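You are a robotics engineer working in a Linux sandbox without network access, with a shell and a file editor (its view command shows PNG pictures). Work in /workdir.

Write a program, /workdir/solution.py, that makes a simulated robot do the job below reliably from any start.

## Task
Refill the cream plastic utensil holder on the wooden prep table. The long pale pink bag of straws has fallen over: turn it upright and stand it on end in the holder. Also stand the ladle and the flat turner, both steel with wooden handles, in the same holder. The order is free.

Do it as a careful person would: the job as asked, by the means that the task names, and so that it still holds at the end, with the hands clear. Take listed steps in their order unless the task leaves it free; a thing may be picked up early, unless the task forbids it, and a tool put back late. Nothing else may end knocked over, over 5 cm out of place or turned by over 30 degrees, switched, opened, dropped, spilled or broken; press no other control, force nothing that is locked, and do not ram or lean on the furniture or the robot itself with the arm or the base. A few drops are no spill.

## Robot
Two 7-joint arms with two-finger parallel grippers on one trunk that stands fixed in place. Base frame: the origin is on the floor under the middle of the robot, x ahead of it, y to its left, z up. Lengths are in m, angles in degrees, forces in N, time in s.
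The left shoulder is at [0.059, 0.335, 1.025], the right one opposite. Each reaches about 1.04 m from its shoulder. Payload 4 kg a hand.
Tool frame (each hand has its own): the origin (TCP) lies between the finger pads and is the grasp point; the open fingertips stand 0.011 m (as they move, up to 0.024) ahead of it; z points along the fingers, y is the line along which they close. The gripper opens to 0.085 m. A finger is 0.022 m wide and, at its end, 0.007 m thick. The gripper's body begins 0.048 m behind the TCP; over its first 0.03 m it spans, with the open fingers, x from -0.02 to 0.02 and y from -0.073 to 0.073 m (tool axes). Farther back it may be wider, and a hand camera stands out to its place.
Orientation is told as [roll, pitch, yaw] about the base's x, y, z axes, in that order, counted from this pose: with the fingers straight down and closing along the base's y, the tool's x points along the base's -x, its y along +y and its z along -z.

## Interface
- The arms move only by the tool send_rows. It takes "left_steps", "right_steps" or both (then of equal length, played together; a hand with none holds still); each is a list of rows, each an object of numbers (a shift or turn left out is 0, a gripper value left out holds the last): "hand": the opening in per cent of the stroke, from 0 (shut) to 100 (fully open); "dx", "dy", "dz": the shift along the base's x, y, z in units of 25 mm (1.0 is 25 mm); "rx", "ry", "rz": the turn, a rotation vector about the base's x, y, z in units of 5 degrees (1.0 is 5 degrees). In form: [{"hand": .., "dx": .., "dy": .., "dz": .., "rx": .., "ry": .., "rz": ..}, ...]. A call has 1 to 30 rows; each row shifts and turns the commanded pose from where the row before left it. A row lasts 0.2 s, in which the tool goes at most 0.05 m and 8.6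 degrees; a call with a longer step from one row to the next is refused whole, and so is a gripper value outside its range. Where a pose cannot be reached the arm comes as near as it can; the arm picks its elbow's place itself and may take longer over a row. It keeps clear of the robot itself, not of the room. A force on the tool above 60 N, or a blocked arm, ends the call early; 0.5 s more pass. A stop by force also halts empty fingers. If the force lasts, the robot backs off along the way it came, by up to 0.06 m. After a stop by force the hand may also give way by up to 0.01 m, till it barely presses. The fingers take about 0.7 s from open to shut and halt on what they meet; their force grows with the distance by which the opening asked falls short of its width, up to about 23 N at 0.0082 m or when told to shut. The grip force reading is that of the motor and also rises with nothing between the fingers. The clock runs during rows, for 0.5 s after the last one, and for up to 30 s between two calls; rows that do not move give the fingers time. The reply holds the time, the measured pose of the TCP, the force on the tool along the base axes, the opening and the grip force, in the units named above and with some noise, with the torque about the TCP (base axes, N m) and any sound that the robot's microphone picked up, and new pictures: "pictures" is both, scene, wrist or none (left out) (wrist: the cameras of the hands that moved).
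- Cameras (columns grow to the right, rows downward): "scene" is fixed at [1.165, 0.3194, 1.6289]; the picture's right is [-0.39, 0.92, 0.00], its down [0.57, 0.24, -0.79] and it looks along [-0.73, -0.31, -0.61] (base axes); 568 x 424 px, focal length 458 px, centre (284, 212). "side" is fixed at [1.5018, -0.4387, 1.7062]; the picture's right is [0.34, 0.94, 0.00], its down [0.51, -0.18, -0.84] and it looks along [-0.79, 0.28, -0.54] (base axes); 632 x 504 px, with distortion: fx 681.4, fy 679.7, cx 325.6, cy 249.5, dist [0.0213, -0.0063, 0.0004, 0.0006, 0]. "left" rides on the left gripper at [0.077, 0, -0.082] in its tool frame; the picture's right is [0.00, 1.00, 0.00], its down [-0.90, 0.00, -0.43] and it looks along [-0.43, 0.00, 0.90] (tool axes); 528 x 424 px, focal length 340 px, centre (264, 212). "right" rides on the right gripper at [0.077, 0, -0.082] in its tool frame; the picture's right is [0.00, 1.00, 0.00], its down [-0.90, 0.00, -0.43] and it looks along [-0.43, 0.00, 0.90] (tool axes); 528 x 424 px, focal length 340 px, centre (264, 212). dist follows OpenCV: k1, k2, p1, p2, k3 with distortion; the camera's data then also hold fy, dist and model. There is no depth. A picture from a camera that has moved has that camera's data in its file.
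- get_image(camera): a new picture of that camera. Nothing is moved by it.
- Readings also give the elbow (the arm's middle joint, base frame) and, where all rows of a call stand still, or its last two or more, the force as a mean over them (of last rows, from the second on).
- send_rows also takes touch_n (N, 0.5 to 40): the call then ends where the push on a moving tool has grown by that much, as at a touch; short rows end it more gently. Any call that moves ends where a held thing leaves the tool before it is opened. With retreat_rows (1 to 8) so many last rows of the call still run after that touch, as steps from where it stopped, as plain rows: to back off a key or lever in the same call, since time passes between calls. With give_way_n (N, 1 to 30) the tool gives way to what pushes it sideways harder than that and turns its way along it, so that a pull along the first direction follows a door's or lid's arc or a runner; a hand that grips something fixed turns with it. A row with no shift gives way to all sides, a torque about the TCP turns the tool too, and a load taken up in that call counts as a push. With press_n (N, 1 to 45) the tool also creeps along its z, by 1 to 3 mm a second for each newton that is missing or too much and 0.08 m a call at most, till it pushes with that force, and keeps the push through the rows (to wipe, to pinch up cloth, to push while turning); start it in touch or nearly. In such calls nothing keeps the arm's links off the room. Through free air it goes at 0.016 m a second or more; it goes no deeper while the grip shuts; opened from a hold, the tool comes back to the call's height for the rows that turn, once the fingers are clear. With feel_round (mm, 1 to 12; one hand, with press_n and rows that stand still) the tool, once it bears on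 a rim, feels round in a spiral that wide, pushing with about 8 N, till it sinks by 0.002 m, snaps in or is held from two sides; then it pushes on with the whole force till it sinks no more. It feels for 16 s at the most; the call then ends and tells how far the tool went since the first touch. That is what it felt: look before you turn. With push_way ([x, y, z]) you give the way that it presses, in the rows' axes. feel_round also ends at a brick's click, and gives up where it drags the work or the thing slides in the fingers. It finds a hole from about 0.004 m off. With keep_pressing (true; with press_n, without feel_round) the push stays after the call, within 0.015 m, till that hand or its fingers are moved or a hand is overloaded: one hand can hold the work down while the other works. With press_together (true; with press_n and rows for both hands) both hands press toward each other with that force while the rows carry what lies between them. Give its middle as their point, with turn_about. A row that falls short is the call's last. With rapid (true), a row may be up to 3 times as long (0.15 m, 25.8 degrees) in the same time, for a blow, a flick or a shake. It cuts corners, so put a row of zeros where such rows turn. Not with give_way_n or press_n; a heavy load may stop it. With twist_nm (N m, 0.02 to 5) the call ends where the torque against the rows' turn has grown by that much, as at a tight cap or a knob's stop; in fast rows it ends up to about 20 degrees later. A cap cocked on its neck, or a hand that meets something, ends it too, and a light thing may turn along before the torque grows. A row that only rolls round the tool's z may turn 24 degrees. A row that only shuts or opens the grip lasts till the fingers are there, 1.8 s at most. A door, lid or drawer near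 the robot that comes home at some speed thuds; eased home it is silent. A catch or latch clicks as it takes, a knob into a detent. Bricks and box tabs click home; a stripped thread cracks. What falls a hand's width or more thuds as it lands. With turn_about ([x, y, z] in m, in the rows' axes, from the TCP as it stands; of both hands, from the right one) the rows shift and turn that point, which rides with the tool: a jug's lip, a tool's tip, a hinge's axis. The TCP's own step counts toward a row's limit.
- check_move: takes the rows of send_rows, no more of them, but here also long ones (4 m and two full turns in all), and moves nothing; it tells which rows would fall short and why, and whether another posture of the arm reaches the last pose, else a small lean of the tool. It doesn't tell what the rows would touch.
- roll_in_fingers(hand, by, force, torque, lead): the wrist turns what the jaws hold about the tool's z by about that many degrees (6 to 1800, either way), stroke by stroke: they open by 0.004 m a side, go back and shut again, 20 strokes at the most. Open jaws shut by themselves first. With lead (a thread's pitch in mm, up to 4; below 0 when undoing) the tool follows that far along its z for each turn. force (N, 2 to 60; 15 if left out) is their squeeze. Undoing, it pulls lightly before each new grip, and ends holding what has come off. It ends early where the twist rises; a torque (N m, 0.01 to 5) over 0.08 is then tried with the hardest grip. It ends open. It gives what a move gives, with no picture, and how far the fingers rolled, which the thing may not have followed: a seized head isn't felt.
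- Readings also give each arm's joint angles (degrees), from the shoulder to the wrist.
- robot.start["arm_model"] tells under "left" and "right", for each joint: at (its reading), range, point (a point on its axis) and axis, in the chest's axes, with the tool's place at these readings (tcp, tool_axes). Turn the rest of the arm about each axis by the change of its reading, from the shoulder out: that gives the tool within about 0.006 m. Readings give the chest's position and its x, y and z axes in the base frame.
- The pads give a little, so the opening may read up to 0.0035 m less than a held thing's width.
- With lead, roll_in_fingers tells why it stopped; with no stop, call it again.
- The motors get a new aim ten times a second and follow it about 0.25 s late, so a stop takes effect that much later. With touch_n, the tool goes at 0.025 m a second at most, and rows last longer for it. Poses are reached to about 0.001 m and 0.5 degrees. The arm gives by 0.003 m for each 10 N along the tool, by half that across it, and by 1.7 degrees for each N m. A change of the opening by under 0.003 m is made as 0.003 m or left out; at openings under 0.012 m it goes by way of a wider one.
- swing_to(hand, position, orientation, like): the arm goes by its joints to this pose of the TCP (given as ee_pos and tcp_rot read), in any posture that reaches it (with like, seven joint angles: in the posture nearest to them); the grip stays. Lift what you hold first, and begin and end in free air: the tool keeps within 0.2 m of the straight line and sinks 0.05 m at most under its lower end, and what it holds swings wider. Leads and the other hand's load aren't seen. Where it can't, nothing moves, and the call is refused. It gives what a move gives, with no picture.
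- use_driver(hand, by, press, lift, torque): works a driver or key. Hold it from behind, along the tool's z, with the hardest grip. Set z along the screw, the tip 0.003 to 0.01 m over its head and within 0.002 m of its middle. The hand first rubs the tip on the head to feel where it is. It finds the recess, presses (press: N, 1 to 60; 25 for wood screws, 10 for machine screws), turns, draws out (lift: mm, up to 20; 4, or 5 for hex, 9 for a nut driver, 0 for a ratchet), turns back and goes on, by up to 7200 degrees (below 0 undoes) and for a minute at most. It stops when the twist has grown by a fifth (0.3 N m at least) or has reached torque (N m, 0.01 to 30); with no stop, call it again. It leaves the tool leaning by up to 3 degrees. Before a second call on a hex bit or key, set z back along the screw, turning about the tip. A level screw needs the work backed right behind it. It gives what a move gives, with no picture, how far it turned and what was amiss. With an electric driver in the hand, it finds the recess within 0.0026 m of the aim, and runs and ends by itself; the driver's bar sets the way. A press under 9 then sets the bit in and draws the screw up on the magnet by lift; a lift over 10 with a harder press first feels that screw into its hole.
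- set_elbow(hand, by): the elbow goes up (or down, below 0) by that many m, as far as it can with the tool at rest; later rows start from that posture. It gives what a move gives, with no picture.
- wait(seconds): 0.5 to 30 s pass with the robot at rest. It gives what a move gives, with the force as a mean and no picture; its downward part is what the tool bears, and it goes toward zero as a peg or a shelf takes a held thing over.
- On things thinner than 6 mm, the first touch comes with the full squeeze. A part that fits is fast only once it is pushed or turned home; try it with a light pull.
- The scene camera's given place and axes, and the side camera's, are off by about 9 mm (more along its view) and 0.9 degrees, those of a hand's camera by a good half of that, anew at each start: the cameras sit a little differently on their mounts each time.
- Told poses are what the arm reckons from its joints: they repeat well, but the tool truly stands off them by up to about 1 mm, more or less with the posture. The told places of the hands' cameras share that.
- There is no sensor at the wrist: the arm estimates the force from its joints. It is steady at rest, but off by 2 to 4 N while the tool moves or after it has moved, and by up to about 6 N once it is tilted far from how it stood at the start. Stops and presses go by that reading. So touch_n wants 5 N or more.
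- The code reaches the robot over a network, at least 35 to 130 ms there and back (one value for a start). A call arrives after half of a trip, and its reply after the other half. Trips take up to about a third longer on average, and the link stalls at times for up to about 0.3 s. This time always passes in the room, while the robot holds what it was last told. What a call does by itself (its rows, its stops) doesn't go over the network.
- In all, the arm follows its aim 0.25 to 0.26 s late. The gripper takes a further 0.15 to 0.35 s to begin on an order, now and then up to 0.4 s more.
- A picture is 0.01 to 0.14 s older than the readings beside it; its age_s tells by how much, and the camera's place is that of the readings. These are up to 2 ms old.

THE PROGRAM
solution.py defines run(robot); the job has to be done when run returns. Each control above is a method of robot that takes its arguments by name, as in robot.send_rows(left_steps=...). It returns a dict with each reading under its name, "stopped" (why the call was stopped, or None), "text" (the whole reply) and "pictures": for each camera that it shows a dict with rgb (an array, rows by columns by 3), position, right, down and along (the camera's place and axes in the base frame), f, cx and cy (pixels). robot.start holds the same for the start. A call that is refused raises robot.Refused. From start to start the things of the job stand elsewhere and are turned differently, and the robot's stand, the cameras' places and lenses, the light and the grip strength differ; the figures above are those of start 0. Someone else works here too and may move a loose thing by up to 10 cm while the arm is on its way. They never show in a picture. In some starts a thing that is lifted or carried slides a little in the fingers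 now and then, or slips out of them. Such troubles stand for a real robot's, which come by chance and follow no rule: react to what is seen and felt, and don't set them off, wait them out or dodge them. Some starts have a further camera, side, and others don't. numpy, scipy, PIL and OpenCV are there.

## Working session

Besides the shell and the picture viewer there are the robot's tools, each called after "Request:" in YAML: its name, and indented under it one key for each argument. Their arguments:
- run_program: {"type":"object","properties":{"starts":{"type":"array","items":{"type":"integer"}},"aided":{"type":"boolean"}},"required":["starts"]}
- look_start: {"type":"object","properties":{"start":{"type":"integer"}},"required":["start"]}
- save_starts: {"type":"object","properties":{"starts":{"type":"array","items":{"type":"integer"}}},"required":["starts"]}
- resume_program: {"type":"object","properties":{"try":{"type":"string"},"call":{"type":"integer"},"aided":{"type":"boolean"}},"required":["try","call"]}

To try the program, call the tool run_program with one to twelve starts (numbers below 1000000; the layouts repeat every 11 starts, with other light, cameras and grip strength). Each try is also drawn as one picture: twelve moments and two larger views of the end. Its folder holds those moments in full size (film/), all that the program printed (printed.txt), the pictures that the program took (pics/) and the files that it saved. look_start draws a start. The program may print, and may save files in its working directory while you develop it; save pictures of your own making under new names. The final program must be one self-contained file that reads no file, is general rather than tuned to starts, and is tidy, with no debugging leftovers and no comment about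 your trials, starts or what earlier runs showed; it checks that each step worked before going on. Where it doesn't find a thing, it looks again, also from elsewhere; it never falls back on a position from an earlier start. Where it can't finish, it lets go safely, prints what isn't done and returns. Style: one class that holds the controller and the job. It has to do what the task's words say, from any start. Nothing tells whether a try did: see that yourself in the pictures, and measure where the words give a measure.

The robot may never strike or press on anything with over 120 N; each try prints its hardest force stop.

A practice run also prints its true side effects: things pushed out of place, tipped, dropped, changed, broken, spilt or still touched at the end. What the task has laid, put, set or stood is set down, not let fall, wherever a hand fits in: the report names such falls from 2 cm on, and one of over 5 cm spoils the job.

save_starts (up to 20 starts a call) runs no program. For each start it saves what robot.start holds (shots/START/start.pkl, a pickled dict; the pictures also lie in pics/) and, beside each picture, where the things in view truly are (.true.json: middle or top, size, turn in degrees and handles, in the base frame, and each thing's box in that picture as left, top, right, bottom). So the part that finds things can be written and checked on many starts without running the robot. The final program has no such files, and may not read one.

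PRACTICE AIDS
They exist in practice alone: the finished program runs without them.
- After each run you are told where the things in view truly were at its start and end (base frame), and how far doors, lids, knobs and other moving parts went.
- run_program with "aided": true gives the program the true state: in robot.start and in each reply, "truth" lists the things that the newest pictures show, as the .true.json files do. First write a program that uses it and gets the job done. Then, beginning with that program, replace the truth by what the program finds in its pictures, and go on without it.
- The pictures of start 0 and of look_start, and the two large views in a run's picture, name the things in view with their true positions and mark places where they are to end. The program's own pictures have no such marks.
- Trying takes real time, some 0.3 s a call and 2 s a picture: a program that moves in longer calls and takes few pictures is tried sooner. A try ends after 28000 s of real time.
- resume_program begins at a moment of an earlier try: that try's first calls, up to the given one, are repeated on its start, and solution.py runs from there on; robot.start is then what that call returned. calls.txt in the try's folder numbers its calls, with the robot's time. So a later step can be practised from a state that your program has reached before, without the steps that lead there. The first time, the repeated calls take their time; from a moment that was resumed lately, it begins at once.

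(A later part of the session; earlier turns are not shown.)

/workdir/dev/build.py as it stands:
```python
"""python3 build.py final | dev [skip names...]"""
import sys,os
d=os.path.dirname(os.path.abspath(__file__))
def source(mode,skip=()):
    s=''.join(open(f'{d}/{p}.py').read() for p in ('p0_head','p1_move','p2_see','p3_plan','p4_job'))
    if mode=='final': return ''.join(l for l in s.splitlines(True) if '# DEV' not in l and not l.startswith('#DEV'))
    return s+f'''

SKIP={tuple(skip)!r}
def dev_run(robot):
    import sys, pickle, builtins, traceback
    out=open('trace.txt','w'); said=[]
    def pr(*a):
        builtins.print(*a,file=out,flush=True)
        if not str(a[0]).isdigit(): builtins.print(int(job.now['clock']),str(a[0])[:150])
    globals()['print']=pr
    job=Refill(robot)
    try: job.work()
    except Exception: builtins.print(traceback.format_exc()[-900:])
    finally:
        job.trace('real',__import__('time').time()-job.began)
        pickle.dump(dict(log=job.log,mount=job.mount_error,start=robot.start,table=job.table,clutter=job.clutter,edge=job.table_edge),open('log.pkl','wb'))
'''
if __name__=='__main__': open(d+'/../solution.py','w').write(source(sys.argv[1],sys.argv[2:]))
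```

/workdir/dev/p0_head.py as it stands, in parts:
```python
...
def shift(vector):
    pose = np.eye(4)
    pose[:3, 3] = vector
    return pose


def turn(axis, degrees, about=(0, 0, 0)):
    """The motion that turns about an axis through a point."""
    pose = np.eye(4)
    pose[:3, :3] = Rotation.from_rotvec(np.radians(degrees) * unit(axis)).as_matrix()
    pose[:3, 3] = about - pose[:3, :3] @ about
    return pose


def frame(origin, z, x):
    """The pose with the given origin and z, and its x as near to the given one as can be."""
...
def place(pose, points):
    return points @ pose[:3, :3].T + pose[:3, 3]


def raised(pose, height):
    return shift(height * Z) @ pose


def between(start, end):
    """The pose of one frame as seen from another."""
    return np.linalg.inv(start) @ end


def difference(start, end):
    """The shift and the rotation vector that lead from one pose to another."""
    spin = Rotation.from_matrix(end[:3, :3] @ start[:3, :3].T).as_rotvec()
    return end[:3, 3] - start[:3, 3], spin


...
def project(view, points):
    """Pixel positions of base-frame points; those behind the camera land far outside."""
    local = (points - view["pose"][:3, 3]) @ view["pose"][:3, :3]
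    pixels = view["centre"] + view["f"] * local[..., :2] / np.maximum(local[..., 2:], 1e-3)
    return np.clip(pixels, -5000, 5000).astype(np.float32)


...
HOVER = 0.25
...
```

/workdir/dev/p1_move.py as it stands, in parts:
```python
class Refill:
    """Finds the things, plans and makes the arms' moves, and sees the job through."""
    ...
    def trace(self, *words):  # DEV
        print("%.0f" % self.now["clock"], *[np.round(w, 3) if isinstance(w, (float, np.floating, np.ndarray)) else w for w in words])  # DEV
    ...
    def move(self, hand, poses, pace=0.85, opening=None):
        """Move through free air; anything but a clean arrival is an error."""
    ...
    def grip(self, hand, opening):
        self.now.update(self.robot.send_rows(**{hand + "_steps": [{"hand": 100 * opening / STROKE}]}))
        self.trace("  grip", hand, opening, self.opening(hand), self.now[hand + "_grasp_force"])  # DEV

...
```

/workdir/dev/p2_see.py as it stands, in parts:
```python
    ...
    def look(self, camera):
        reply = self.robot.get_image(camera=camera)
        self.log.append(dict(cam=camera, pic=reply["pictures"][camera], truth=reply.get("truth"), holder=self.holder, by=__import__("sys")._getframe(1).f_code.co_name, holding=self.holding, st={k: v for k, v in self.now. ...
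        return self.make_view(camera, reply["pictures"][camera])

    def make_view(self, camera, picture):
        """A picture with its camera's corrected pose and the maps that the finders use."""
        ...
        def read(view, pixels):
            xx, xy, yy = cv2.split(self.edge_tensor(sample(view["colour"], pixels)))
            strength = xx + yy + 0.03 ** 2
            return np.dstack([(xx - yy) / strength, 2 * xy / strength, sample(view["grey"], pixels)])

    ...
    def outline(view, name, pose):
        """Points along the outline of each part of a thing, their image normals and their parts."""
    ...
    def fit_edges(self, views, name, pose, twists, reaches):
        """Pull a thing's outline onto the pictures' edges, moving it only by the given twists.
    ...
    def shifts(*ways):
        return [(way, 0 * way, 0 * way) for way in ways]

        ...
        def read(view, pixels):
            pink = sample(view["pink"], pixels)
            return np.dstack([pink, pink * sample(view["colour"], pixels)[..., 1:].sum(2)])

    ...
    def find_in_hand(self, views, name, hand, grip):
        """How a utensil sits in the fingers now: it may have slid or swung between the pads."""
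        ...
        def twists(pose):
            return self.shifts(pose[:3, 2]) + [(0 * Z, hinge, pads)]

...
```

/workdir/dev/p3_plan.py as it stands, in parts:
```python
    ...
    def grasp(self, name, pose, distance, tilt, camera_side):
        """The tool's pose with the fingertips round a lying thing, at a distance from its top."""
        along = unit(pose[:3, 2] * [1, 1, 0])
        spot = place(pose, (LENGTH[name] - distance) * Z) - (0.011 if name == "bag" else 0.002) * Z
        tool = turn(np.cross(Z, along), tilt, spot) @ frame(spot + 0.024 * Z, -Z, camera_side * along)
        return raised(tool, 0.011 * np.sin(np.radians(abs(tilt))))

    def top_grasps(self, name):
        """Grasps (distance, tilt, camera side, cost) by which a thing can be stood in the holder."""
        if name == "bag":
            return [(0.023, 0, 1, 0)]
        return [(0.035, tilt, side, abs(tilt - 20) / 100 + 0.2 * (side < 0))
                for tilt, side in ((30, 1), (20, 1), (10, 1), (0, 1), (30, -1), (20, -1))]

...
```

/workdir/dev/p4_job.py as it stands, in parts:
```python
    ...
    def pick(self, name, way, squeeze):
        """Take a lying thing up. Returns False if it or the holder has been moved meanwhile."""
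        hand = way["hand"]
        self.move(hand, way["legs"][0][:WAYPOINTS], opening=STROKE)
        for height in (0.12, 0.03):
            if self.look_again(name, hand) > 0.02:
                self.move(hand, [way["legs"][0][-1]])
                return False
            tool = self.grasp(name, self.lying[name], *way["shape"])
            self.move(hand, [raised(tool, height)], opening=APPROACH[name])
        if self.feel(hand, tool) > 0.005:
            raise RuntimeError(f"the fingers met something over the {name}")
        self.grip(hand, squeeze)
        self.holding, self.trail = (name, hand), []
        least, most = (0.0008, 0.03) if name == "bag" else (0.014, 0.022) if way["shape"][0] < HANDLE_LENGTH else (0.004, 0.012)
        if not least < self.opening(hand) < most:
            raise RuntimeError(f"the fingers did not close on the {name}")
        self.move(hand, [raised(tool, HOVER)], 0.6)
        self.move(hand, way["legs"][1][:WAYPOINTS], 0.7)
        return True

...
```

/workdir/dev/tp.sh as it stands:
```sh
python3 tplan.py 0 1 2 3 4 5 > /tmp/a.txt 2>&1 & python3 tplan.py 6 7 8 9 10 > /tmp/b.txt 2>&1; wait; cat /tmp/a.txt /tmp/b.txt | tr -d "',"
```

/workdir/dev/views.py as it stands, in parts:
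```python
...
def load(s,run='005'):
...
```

```bash
cd /workdir/dev; python3 show.py 010_start5 2 1.5 26 27 28 29; python3 - <<'E'
import pickle
D=pickle.load(open('/workdir/runs/010_start5/log.pkl','rb'))
for i in (26,28,20):
    for t in D['log'][i]['truth']: print(i,t)
E
```

```text
26 {'name': 'ladle', 'centre': [0.541, -0.062, 1.167], 'size': [0.284, 0.068, 0.026], 'yaw': 134.0, 'tilt': 82, 'foot_top_z': [1.024, 1.309]}
26 {'name': 'turner', 'centre': [0.47, 0.34, 0.784], 'size': [0.3, 0.066, 0.009], 'yaw': 90.0, 'tilt': 1, 'foot_top_z': [0.778, 0.79]}
26 {'name': 'straw bag', 'centre': [0.574, 0.003, 0.865], 'corners': [[0.528, -0.005, 0.797], [0.564, -0.045, 0.786], [0.605, -0.001, 0.888], [0.579, 0.042, 0.896]], 'top_z': 0.954}
26 {'name': 'utensil holder', 'centre': [0.546, -0.025, 0.885], 'size': [0.15, 0.1, 0.21], 'yaw': -139.0, 'tilt': 0, 'foot_top_z': [0.78, 0.99]}
28 {'name': 'ladle', 'centre': [0.547, -0.068, 1.182], 'size': [0.284, 0.068, 0.026], 'yaw': 125.0, 'tilt': 86, 'foot_top_z': [1.039, 1.324]}
28 {'name': 'turner', 'centre': [0.47, 0.34, 0.784], 'size': [0.3, 0.066, 0.009], 'yaw': 90.0, 'tilt': 1, 'foot_top_z': [0.778, 0.79]}
28 {'name': 'straw bag', 'centre': [0.574, 0.003, 0.865], 'corners': [[0.528, -0.005, 0.797], [0.564, -0.045, 0.786], [0.605, -0.001, 0.888], [0.579, 0.042, 0.896]], 'top_z': 0.954}
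28 {'name': 'utensil holder', 'centre': [0.546, -0.025, 0.885], 'size': [0.15, 0.1, 0.21], 'yaw': -139.0, 'tilt': 0, 'foot_top_z': [0.78, 0.99]}
20 {'name': 'ladle', 'centre': [0.588, 0.501, 0.793], 'size': [0.284, 0.068, 0.026], 'yaw': -91.0, 'tilt': 0, 'foot_top_z': [0.78, 0.806]}
20 {'name': 'utensil box', 'top': [0.546, -0.025, 0.784], 'size': [0.142, 0.092], 'yaw': -139.0}
20 {'name': 'turner', 'centre': [0.47, 0.34, 0.784], 'size': [0.3, 0.066, 0.009], 'yaw': 90.0, 'tilt': 1, 'foot_top_z': [0.778, 0.79]}
20 {'name': 'straw bag', 'centre': [0.574, 0.003, 0.865], 'corners': [[0.528, -0.005, 0.797], [0.564, -0.045, 0.786], [0.605, -0.001, 0.888], [0.579, 0.042, 0.896]], 'top_z': 0.954}
20 {'name': 'utensil holder', 'centre': [0.546, -0.025, 0.885], 'size': [0.15, 0.1, 0.21], 'yaw': -139.0, 'tilt': 0, 'foot_top_z': [0.78, 0.99]}
20 {'name': 'stone pestle', 'centre': [0.74, -0.165, 0.865], 'size': [0.048, 0.048, 0.17], 'yaw': 90.0, 'tilt': 0, 'foot_top_z': [0.78, 0.95]}
20 {'name': 'basil bunch', 'centre': [0.74, 0.0, 0.816], 'size': [0.1, 0.046, 0.028], 'yaw': 100.0, 'tilt': 0, 'foot_top_z': [0.802, 0.83]}
```

View /workdir/dev/m.png

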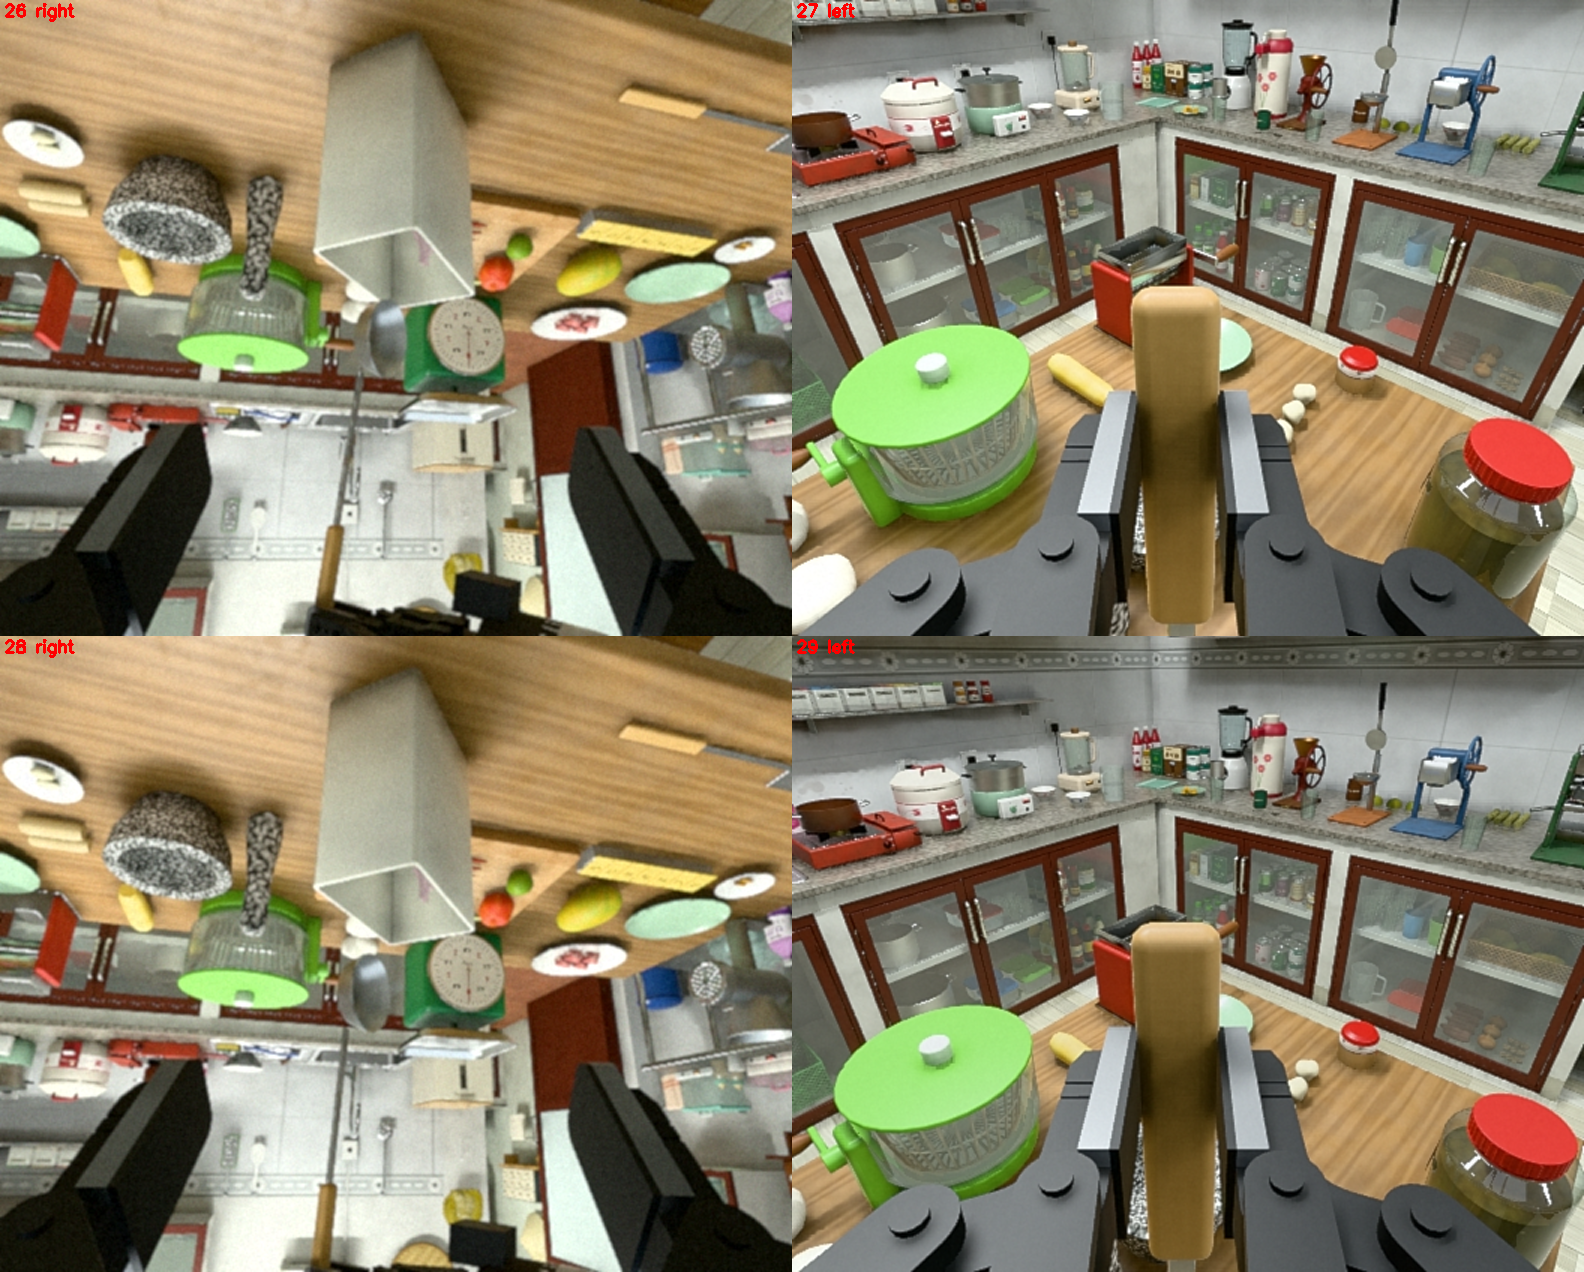

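```bash
cd /workdir/dev; cat > rp.py <<'E'
"""replay helpers"""
import pickle,glob,numpy as np,types,build,cv2
G={}; exec(build.source('dev'),G); globals().update({k:v for k,v in G.items() if not k.startswith('__')})
np.set_printoptions(precision=3,suppress=True,linewidth=200)
def load(run):
    D=pickle.load(open(glob.glob(f'/workdir/runs/{run}')[0]+'/log.pkl','rb'))
    r=types.SimpleNamespace(start=D['start']); j=Refill(r); j.mount_error=D['mount']; j.table=D['table']; j.clutter=D['clutter']; j.table_edge=D['edge']
    return j,D['log']
def view(j,e):
    j.now.update(e['st']); j.holder=e['holder'] if e['holder'] is not None else j.holder
    return j.make_view(e['cam'],e['pic'])
def draw(v,name,pose,im=None,col=(0,255,0),sc=2):
    if im is None:
        im=(v['rgb'][:,:,::-1]*(0.5+0.5*v['clear'][...,None])).astype(np.uint8); im=cv2.resize(im,None,fx=sc,fy=sc,interpolation=cv2.INTER_CUBIC)
    for p in project(v,Refill.outline(v,name,pose)[0]): cv2.circle(im,(int((p[0]+.5)*sc),int((p[1]+.5)*sc)),1,col,-1)
    return im
E
cat > t1.py <<'E'
from rp import *
ims=[]
for run,idx in (('010_start5',[(27,'ladle',0),(29,'ladle',0),(37,'turner',20)]),('010_start7',None)):
    j,L=load(run)
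    if idx is None:
        import re
        ways=[eval(re.search(r'\(.*\)',l).group(0)) for l in open(f'/workdir/runs/{run}/trace.txt') if ' way ' in l and '(' in l]
        sh=dict(zip(('bag','ladle','turner'),ways))
        idx=[(i,e['holding'][0],sh[e['holding'][0]][1]) for i,e in enumerate(L) if e['by']=='aim' and e['holding'][1]==e['cam'] and e['holding'][0]!='bag']
    for i,name,tilt in idx:
        v=view(j,L[i]); hand=L[i]['cam']
        ly=frame(np.array([.5,0,.784]),X,Z); grip=between(j.grasp(name,ly,0.035,tilt,1),ly)
        tool=j.pose(hand); pads,hinge=place(tool,0.018*Z),tool[:3,1]
        tw=lambda pose: j.shifts(pose[:3,2])+[(0*Z,hinge,pads)]
        for vs in ([v],[v,view(j,L[i-1])]):
          pose,c=j.fit_edges(vs,name,tool@grip,tw(tool@grip),(10,6,4,3,2,2))
          print(run,i,name,tilt,c.tolist(),between(tool@grip,pose)[:3,3],np.degrees(difference(tool@grip,pose)[1]@hinge))
        ims.append(draw(v,name,pose,draw(v,name,tool@grip,col=(0,0,255)))[200:,330:730])
cv2.imwrite('m.png',np.hstack(ims[1:]))
E
python3 t1.py
```

```text
010_start5 27 ladle 0 [[7, 17], [3, 4], [0, 0]] [ 0.011 -0.    -0.001] -2.510164956050688
010_start5 27 ladle 0 [[11, 45], [42, 58], [36, 52]] [0.001 0.    0.001] -0.19956675526253087
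010_start5 29 ladle 0 [[6, 16], [2, 4], [0, 0]] [ 0.01   0.    -0.001] -2.386077164048701
010_start5 29 ladle 0 [[7, 44], [44, 58], [40, 52]] [0. 0. 0.] -0.011721160011177846
010_start5 37 turner 20 [[11, 21], [37, 55], [5, 7]] [0.001 0.    0.001] -0.19711249371538933
010_start5 37 turner 20 [[22, 43], [84, 108], [45, 63]] [0.002 0.    0.003] -0.39323046466927203
010_start7 27 ladle 0 [[9, 19], [3, 7], [0, 0]] [-0.01   0.    -0.003] 2.3149748526679073
010_start7 27 ladle 0 [[18, 42], [44, 58], [40, 46]] [ 0.003  0.    -0.003] -0.5818779366585177
010_start7 35 turner 10 [[7, 17], [8, 17], [0, 0]] [-0.012  0.    -0.002] 2.636919171507063
010_start7 35 turner 10 [[18, 42], [62, 68], [54, 57]] [-0.     0.    -0.001] 0.021525487987143217
```

View /workdir/dev/m.png

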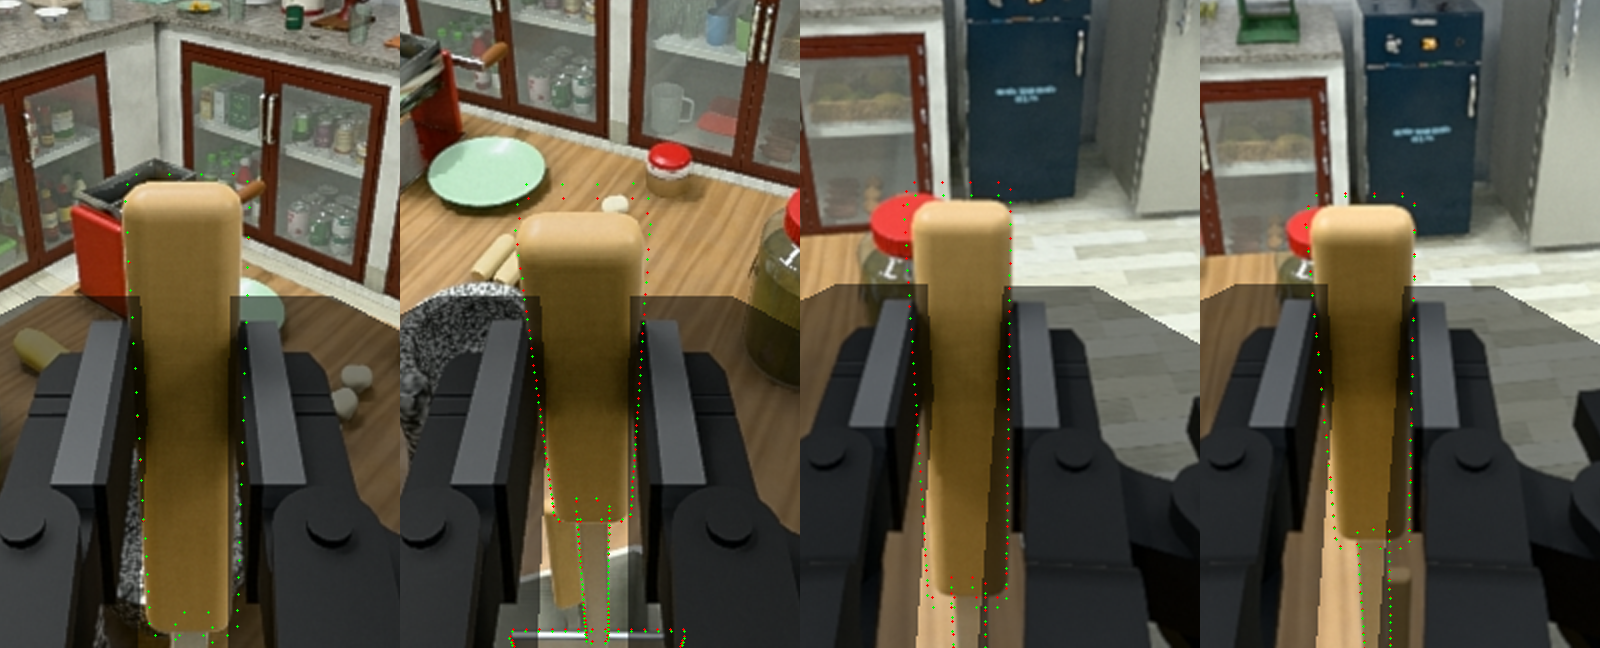

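```bash
cd /workdir/dev; python3 - <<'E'
import re
s=open('p2_see.py').read()
s=s.replace("return self.shifts(pose[:3, 2]) + [(0 * Z, hinge, pads)]","return self.shifts(pose[:3, 0], pose[:3, 2]) + [(0 * Z, hinge, pads)]")
open('p2_see.py','w').write(s)
s=open('p3_plan.py').read()
s=s.replace("return [(0.023, 0, 1, 0)]","return [(0.023, 15, 1, 0), (0.023, 0, 1, 0.3)]")
open('p3_plan.py','w').write(s)
s=open('p4_job.py').read()
s=s.replace("""        self.move(hand, [raised(tool, HOVER)], 0.6)
""","""        self.look(hand)  # DEV
        self.move(hand, [raised(tool, HOVER)], 0.6)
        self.look(hand)  # DEV
""")
open('p4_job.py','w').write(s)
E
cat > t2.py <<'E'
from rp import *
import re,sys
for run in sys.argv[1:]:
    j,L=load(run)
    ways=[eval(re.search(r'\(.*\)',l).group(0)) for l in open(f'/workdir/runs/{run}/trace.txt') if ' way ' in l and '(' in l]
    sh=dict(zip(('bag','ladle','turner'),ways))
    idx=[(i,e['holding'][0],sh[e['holding'][0]][1]) for i,e in enumerate(L) if e['by']=='aim' and e['holding'][1]==e['cam'] and e['holding'][0]!='bag']
    for i,name,tilt in idx:
        v=view(j,L[i-1]); hand=L[i]['cam']
        ly=frame(np.array([.5,0,.784]),X,Z); grip=between(j.grasp(name,ly,0.035,tilt,1),ly)
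        for ang,sl in ((0,0),(7,0.004),(-20,-0.01)):
            g=turn(Y,ang,0.018*Z)@grip@shift(sl*Z)
            r=j.find_in_hand([v],name,hand,g)
            print('   ->',None if r is None else (between(grip,r)[:3,3],np.degrees(difference(grip,r)[1][1]).round(1)))
E
python3 t2.py 010_start5 010_start7; sh tp.sh 2>&1 | tail -50 | cut -c1-150
```

```text
113 in hand ladle 0.676 [-0.    -0.     0.001] 0.892
   -> (array([-0.   , -0.   ,  0.001]), np.float64(0.9))
113 in hand ladle 0.692 [ 0.03  -0.    -0.002] -6.113
   -> (array([-0.   , -0.   ,  0.001]), np.float64(0.9))
113 in hand ladle 0.444 [-0.073 -0.     0.002] 16.043
   -> (array([ 0.019, -0.   , -0.018]), np.float64(-4.0))
115 in hand ladle 0.737 [-0.001  0.     0.001] 0.91
   -> (array([-0.001, -0.   ,  0.001]), np.float64(0.9))
115 in hand ladle 0.73 [ 0.029  0.    -0.002] -6.047
   -> (array([-0.001,  0.   ,  0.001]), np.float64(1.0))
115 in hand ladle 0.737 [-0.085 -0.     0.027] 20.959
   -> (array([-0.001, -0.   ,  0.001]), np.float64(1.0))
170 in hand turner 0.791 [ 0.001 -0.     0.003] -0.044
   -> (array([0.001, 0.   , 0.003]), np.float64(-0.0))
170 in hand turner 0.783 [ 0.034 -0.     0.   ] -7.021
   -> (array([ 0.001, -0.   ,  0.003]), np.float64(-0.0))
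170 in hand turner 0.762 [0.162 0.    0.073] -36.791
   -> (array([0.222, 0.   , 0.128]), np.float64(-56.8))
118 in hand ladle 0.692 [ 0.003  0.    -0.003] -0.684
   -> (array([ 0.003,  0.   , -0.003]), np.float64(-0.7))
118 in hand ladle 0.72 [ 0.033  0.    -0.005] -7.722
   -> (array([ 0.003,  0.   , -0.003]), np.float64(-0.7))
118 in hand ladle 0.72 [-0.083  0.     0.023] 19.289
   -> (array([ 0.003,  0.   , -0.003]), np.float64(-0.7))
167 in hand turner 0.855 [-0.    -0.    -0.001] 0.21
   -> (array([-0.   , -0.   , -0.001]), np.float64(0.2))
167 in hand turner 0.849 [ 0.032  0.    -0.003] -6.794
   -> (array([-0.,  0., -0.]), np.float64(0.2))
167 in hand turner 0.834 [-0.091 -0.     0.028] 20.235
   -> (array([-0.,  0., -0.]), np.float64(0.2))
        watch [0.24 0.06 1.19] [ 0.7 -0.2 -0.7] 0.83
   ladle 6  (left 0.85 (0.035 0 1) head -49 tilt 82 [0.029 0.011 0.001] [0.0 0.14 0.99])
        watch [ 0.41 -0.27  1.26] [ 0.5  0.8 -0.3] 0.95
   turner 3  (left 0.79 (0.035 30 1) head -49 tilt 66 [0.029 -0.019 0.004] [0.0 -0.1 0.99])
        watch [ 0.24 -0.11  1.19] [ 0.7  0.2 -0.7] 0.9
   clock 174 cpu 4.9 checks 42 [bag ladle turner]
start 6
   bag 1  (right 1.79 (0.023 0 1) head 113 tilt 35 [-0.03 0.0 0.018] [-0.09 0.0 1.0])
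        watch [0.22 0.13 1.19] [ 0.7 -0.2 -0.7] 0.79
   ladle 0  None
   ladle 16  (left 1.55 (0.085 0 1) head 0 tilt 0 [-0.06 0.15 0.0] 0)
   ladle 16  (left 0.45 (0.035 20 1) head 23 tilt 62 [0.029 0.011 0.001] [0.0 0.14 0.99])
        watch [ 0.46 -0.22  1.26] [ 0.2  0.9 -0.3] 0.79
   turner 3  (left 1.08 (0.035 10 1) head 23 tilt 86 [0.029 -0.019 0.004] [0.0 -0.1 0.99])
        watch [ 0.46 -0.22  1.26] [ 0.2  0.9 -0.3] 0.79
   clock 223 cpu 7.4 checks 53 [bag ladle turner]
start 7
   bag 2  (right 0.43 (0.023 15 1) head -7 tilt 35 [0.03 0.0 0.018] [0.09 0.0 1.0])
        watch [0.36 0.25 1.26] [ 0.5 -0.8 -0.3] 0.8
   ladle 23  (left 0.53 (0.035 0 1) head -97 tilt 82 [-0.029 -0.011 0.001] [0.0 -0.14 0.99])
        watch [ 0.19 -0.08  1.19] [ 0.7  0.2 -0.7] 0.93
   turner 18  (left 0.88 (0.035 10 1) head -97 tilt 86 [-0.029 0.019 0.004] [0.0 0.1 0.99])
        watch [ 0.19 -0.08  1.19] [ 0.7  0.2 -0.7] 0.93
   clock 163 cpu 5.7 checks 42 [bag ladle turner]
start 8
   bag 1  (right 1.22 (0.023 0 1) head -43 tilt 35 [0.03 0.0 0.018] [0.09 0.0 1.0])
        watch [0.43 0.23 1.26] [ 0.2 -0.9 -0.3] 0.53
   ladle 7  (left 0.88 (0.035 10 1) head -103 tilt 72 [-0.024 -0.011 0.001] [0.07 -0.12 0.99])
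        watch [ 0.2  -0.12  1.19] [ 0.7  0.2 -0.7] 0.88
   turner 20  (left 1.41 (0.035 10 1) head -103 tilt 86 [-0.034 0.018 0.004] [-0.05 0.09 0.99])
        watch [ 0.2  -0.12  1.19] [ 0.7  0.2 -0.7] 0.88
   clock 161 cpu 5.9 checks 43 [bag ladle turner]
start 9
   bag 1  (right 1.2 (0.023 0 1) head -13 tilt 35 [0.03 0.0 0.018] [0.09 0.0 1.0])
        watch [0.5  0.24 1.26] [ 0.2 -0.9 -0.3] 0.88
   ladle 0  None
   ladle 16  (left 1.16 (0.085 0 1) head 0 tilt 0 [-0.06 0.06 0.0] 0)
   ladle 16  (left 0.47 (0.035 10 1) head -103 tilt 72 [-0.029 -0.011 0.001] [0.0 -0.14 0.99])
        watch [ 0.26 -0.11  1.19] [ 0.7  0.2 -0.7] 0.88
   turner 10  (left 0.8 (0.035 20 1) head -103 tilt 76 [-0.029 0.019 0.004] [0.0 0.1 0.99])
        watch [ 0.26 -0.11  1.19] [ 0.7  0.2 -0.7] 0.88
   clock 199 cpu 7.0 checks 53 [bag ladle turner]
start 10
   bag 1  (right 1.57 (0.023 0 1) head 107 tilt 35 [0.03 0.0 0.018] [0.09 0.0 1.0])
        watch [0.26 0.05 1.19] [ 0.7 -0.2 -0.7] 0.85
   ladle 16  (left 0.71 (0.035 20 -1) head 17 tilt 62 [-0.029 -0.011 0.001] [0.0 -0.14 0.99])
        watch [ 0.4  -0.31  1.19] [ 0.4  0.6 -0.7] 0.68
   turner 2  (left 0.92 (0.035 10 1) head 17 tilt 86 [-0.029 0.019 0.004] [0.0 0.1 0.99])
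        watch [ 0.4  -0.31  1.19] [ 0.4  0.6 -0.7] 0.68
   clock 188 cpu 5.0 checks 43 [bag ladle turner]
```

```bash
cd /workdir; python3 dev/build.py dev; df -h /workdir | tail -1
```

```text
/dev/vda        252G  1.9G   80G   3% /
```

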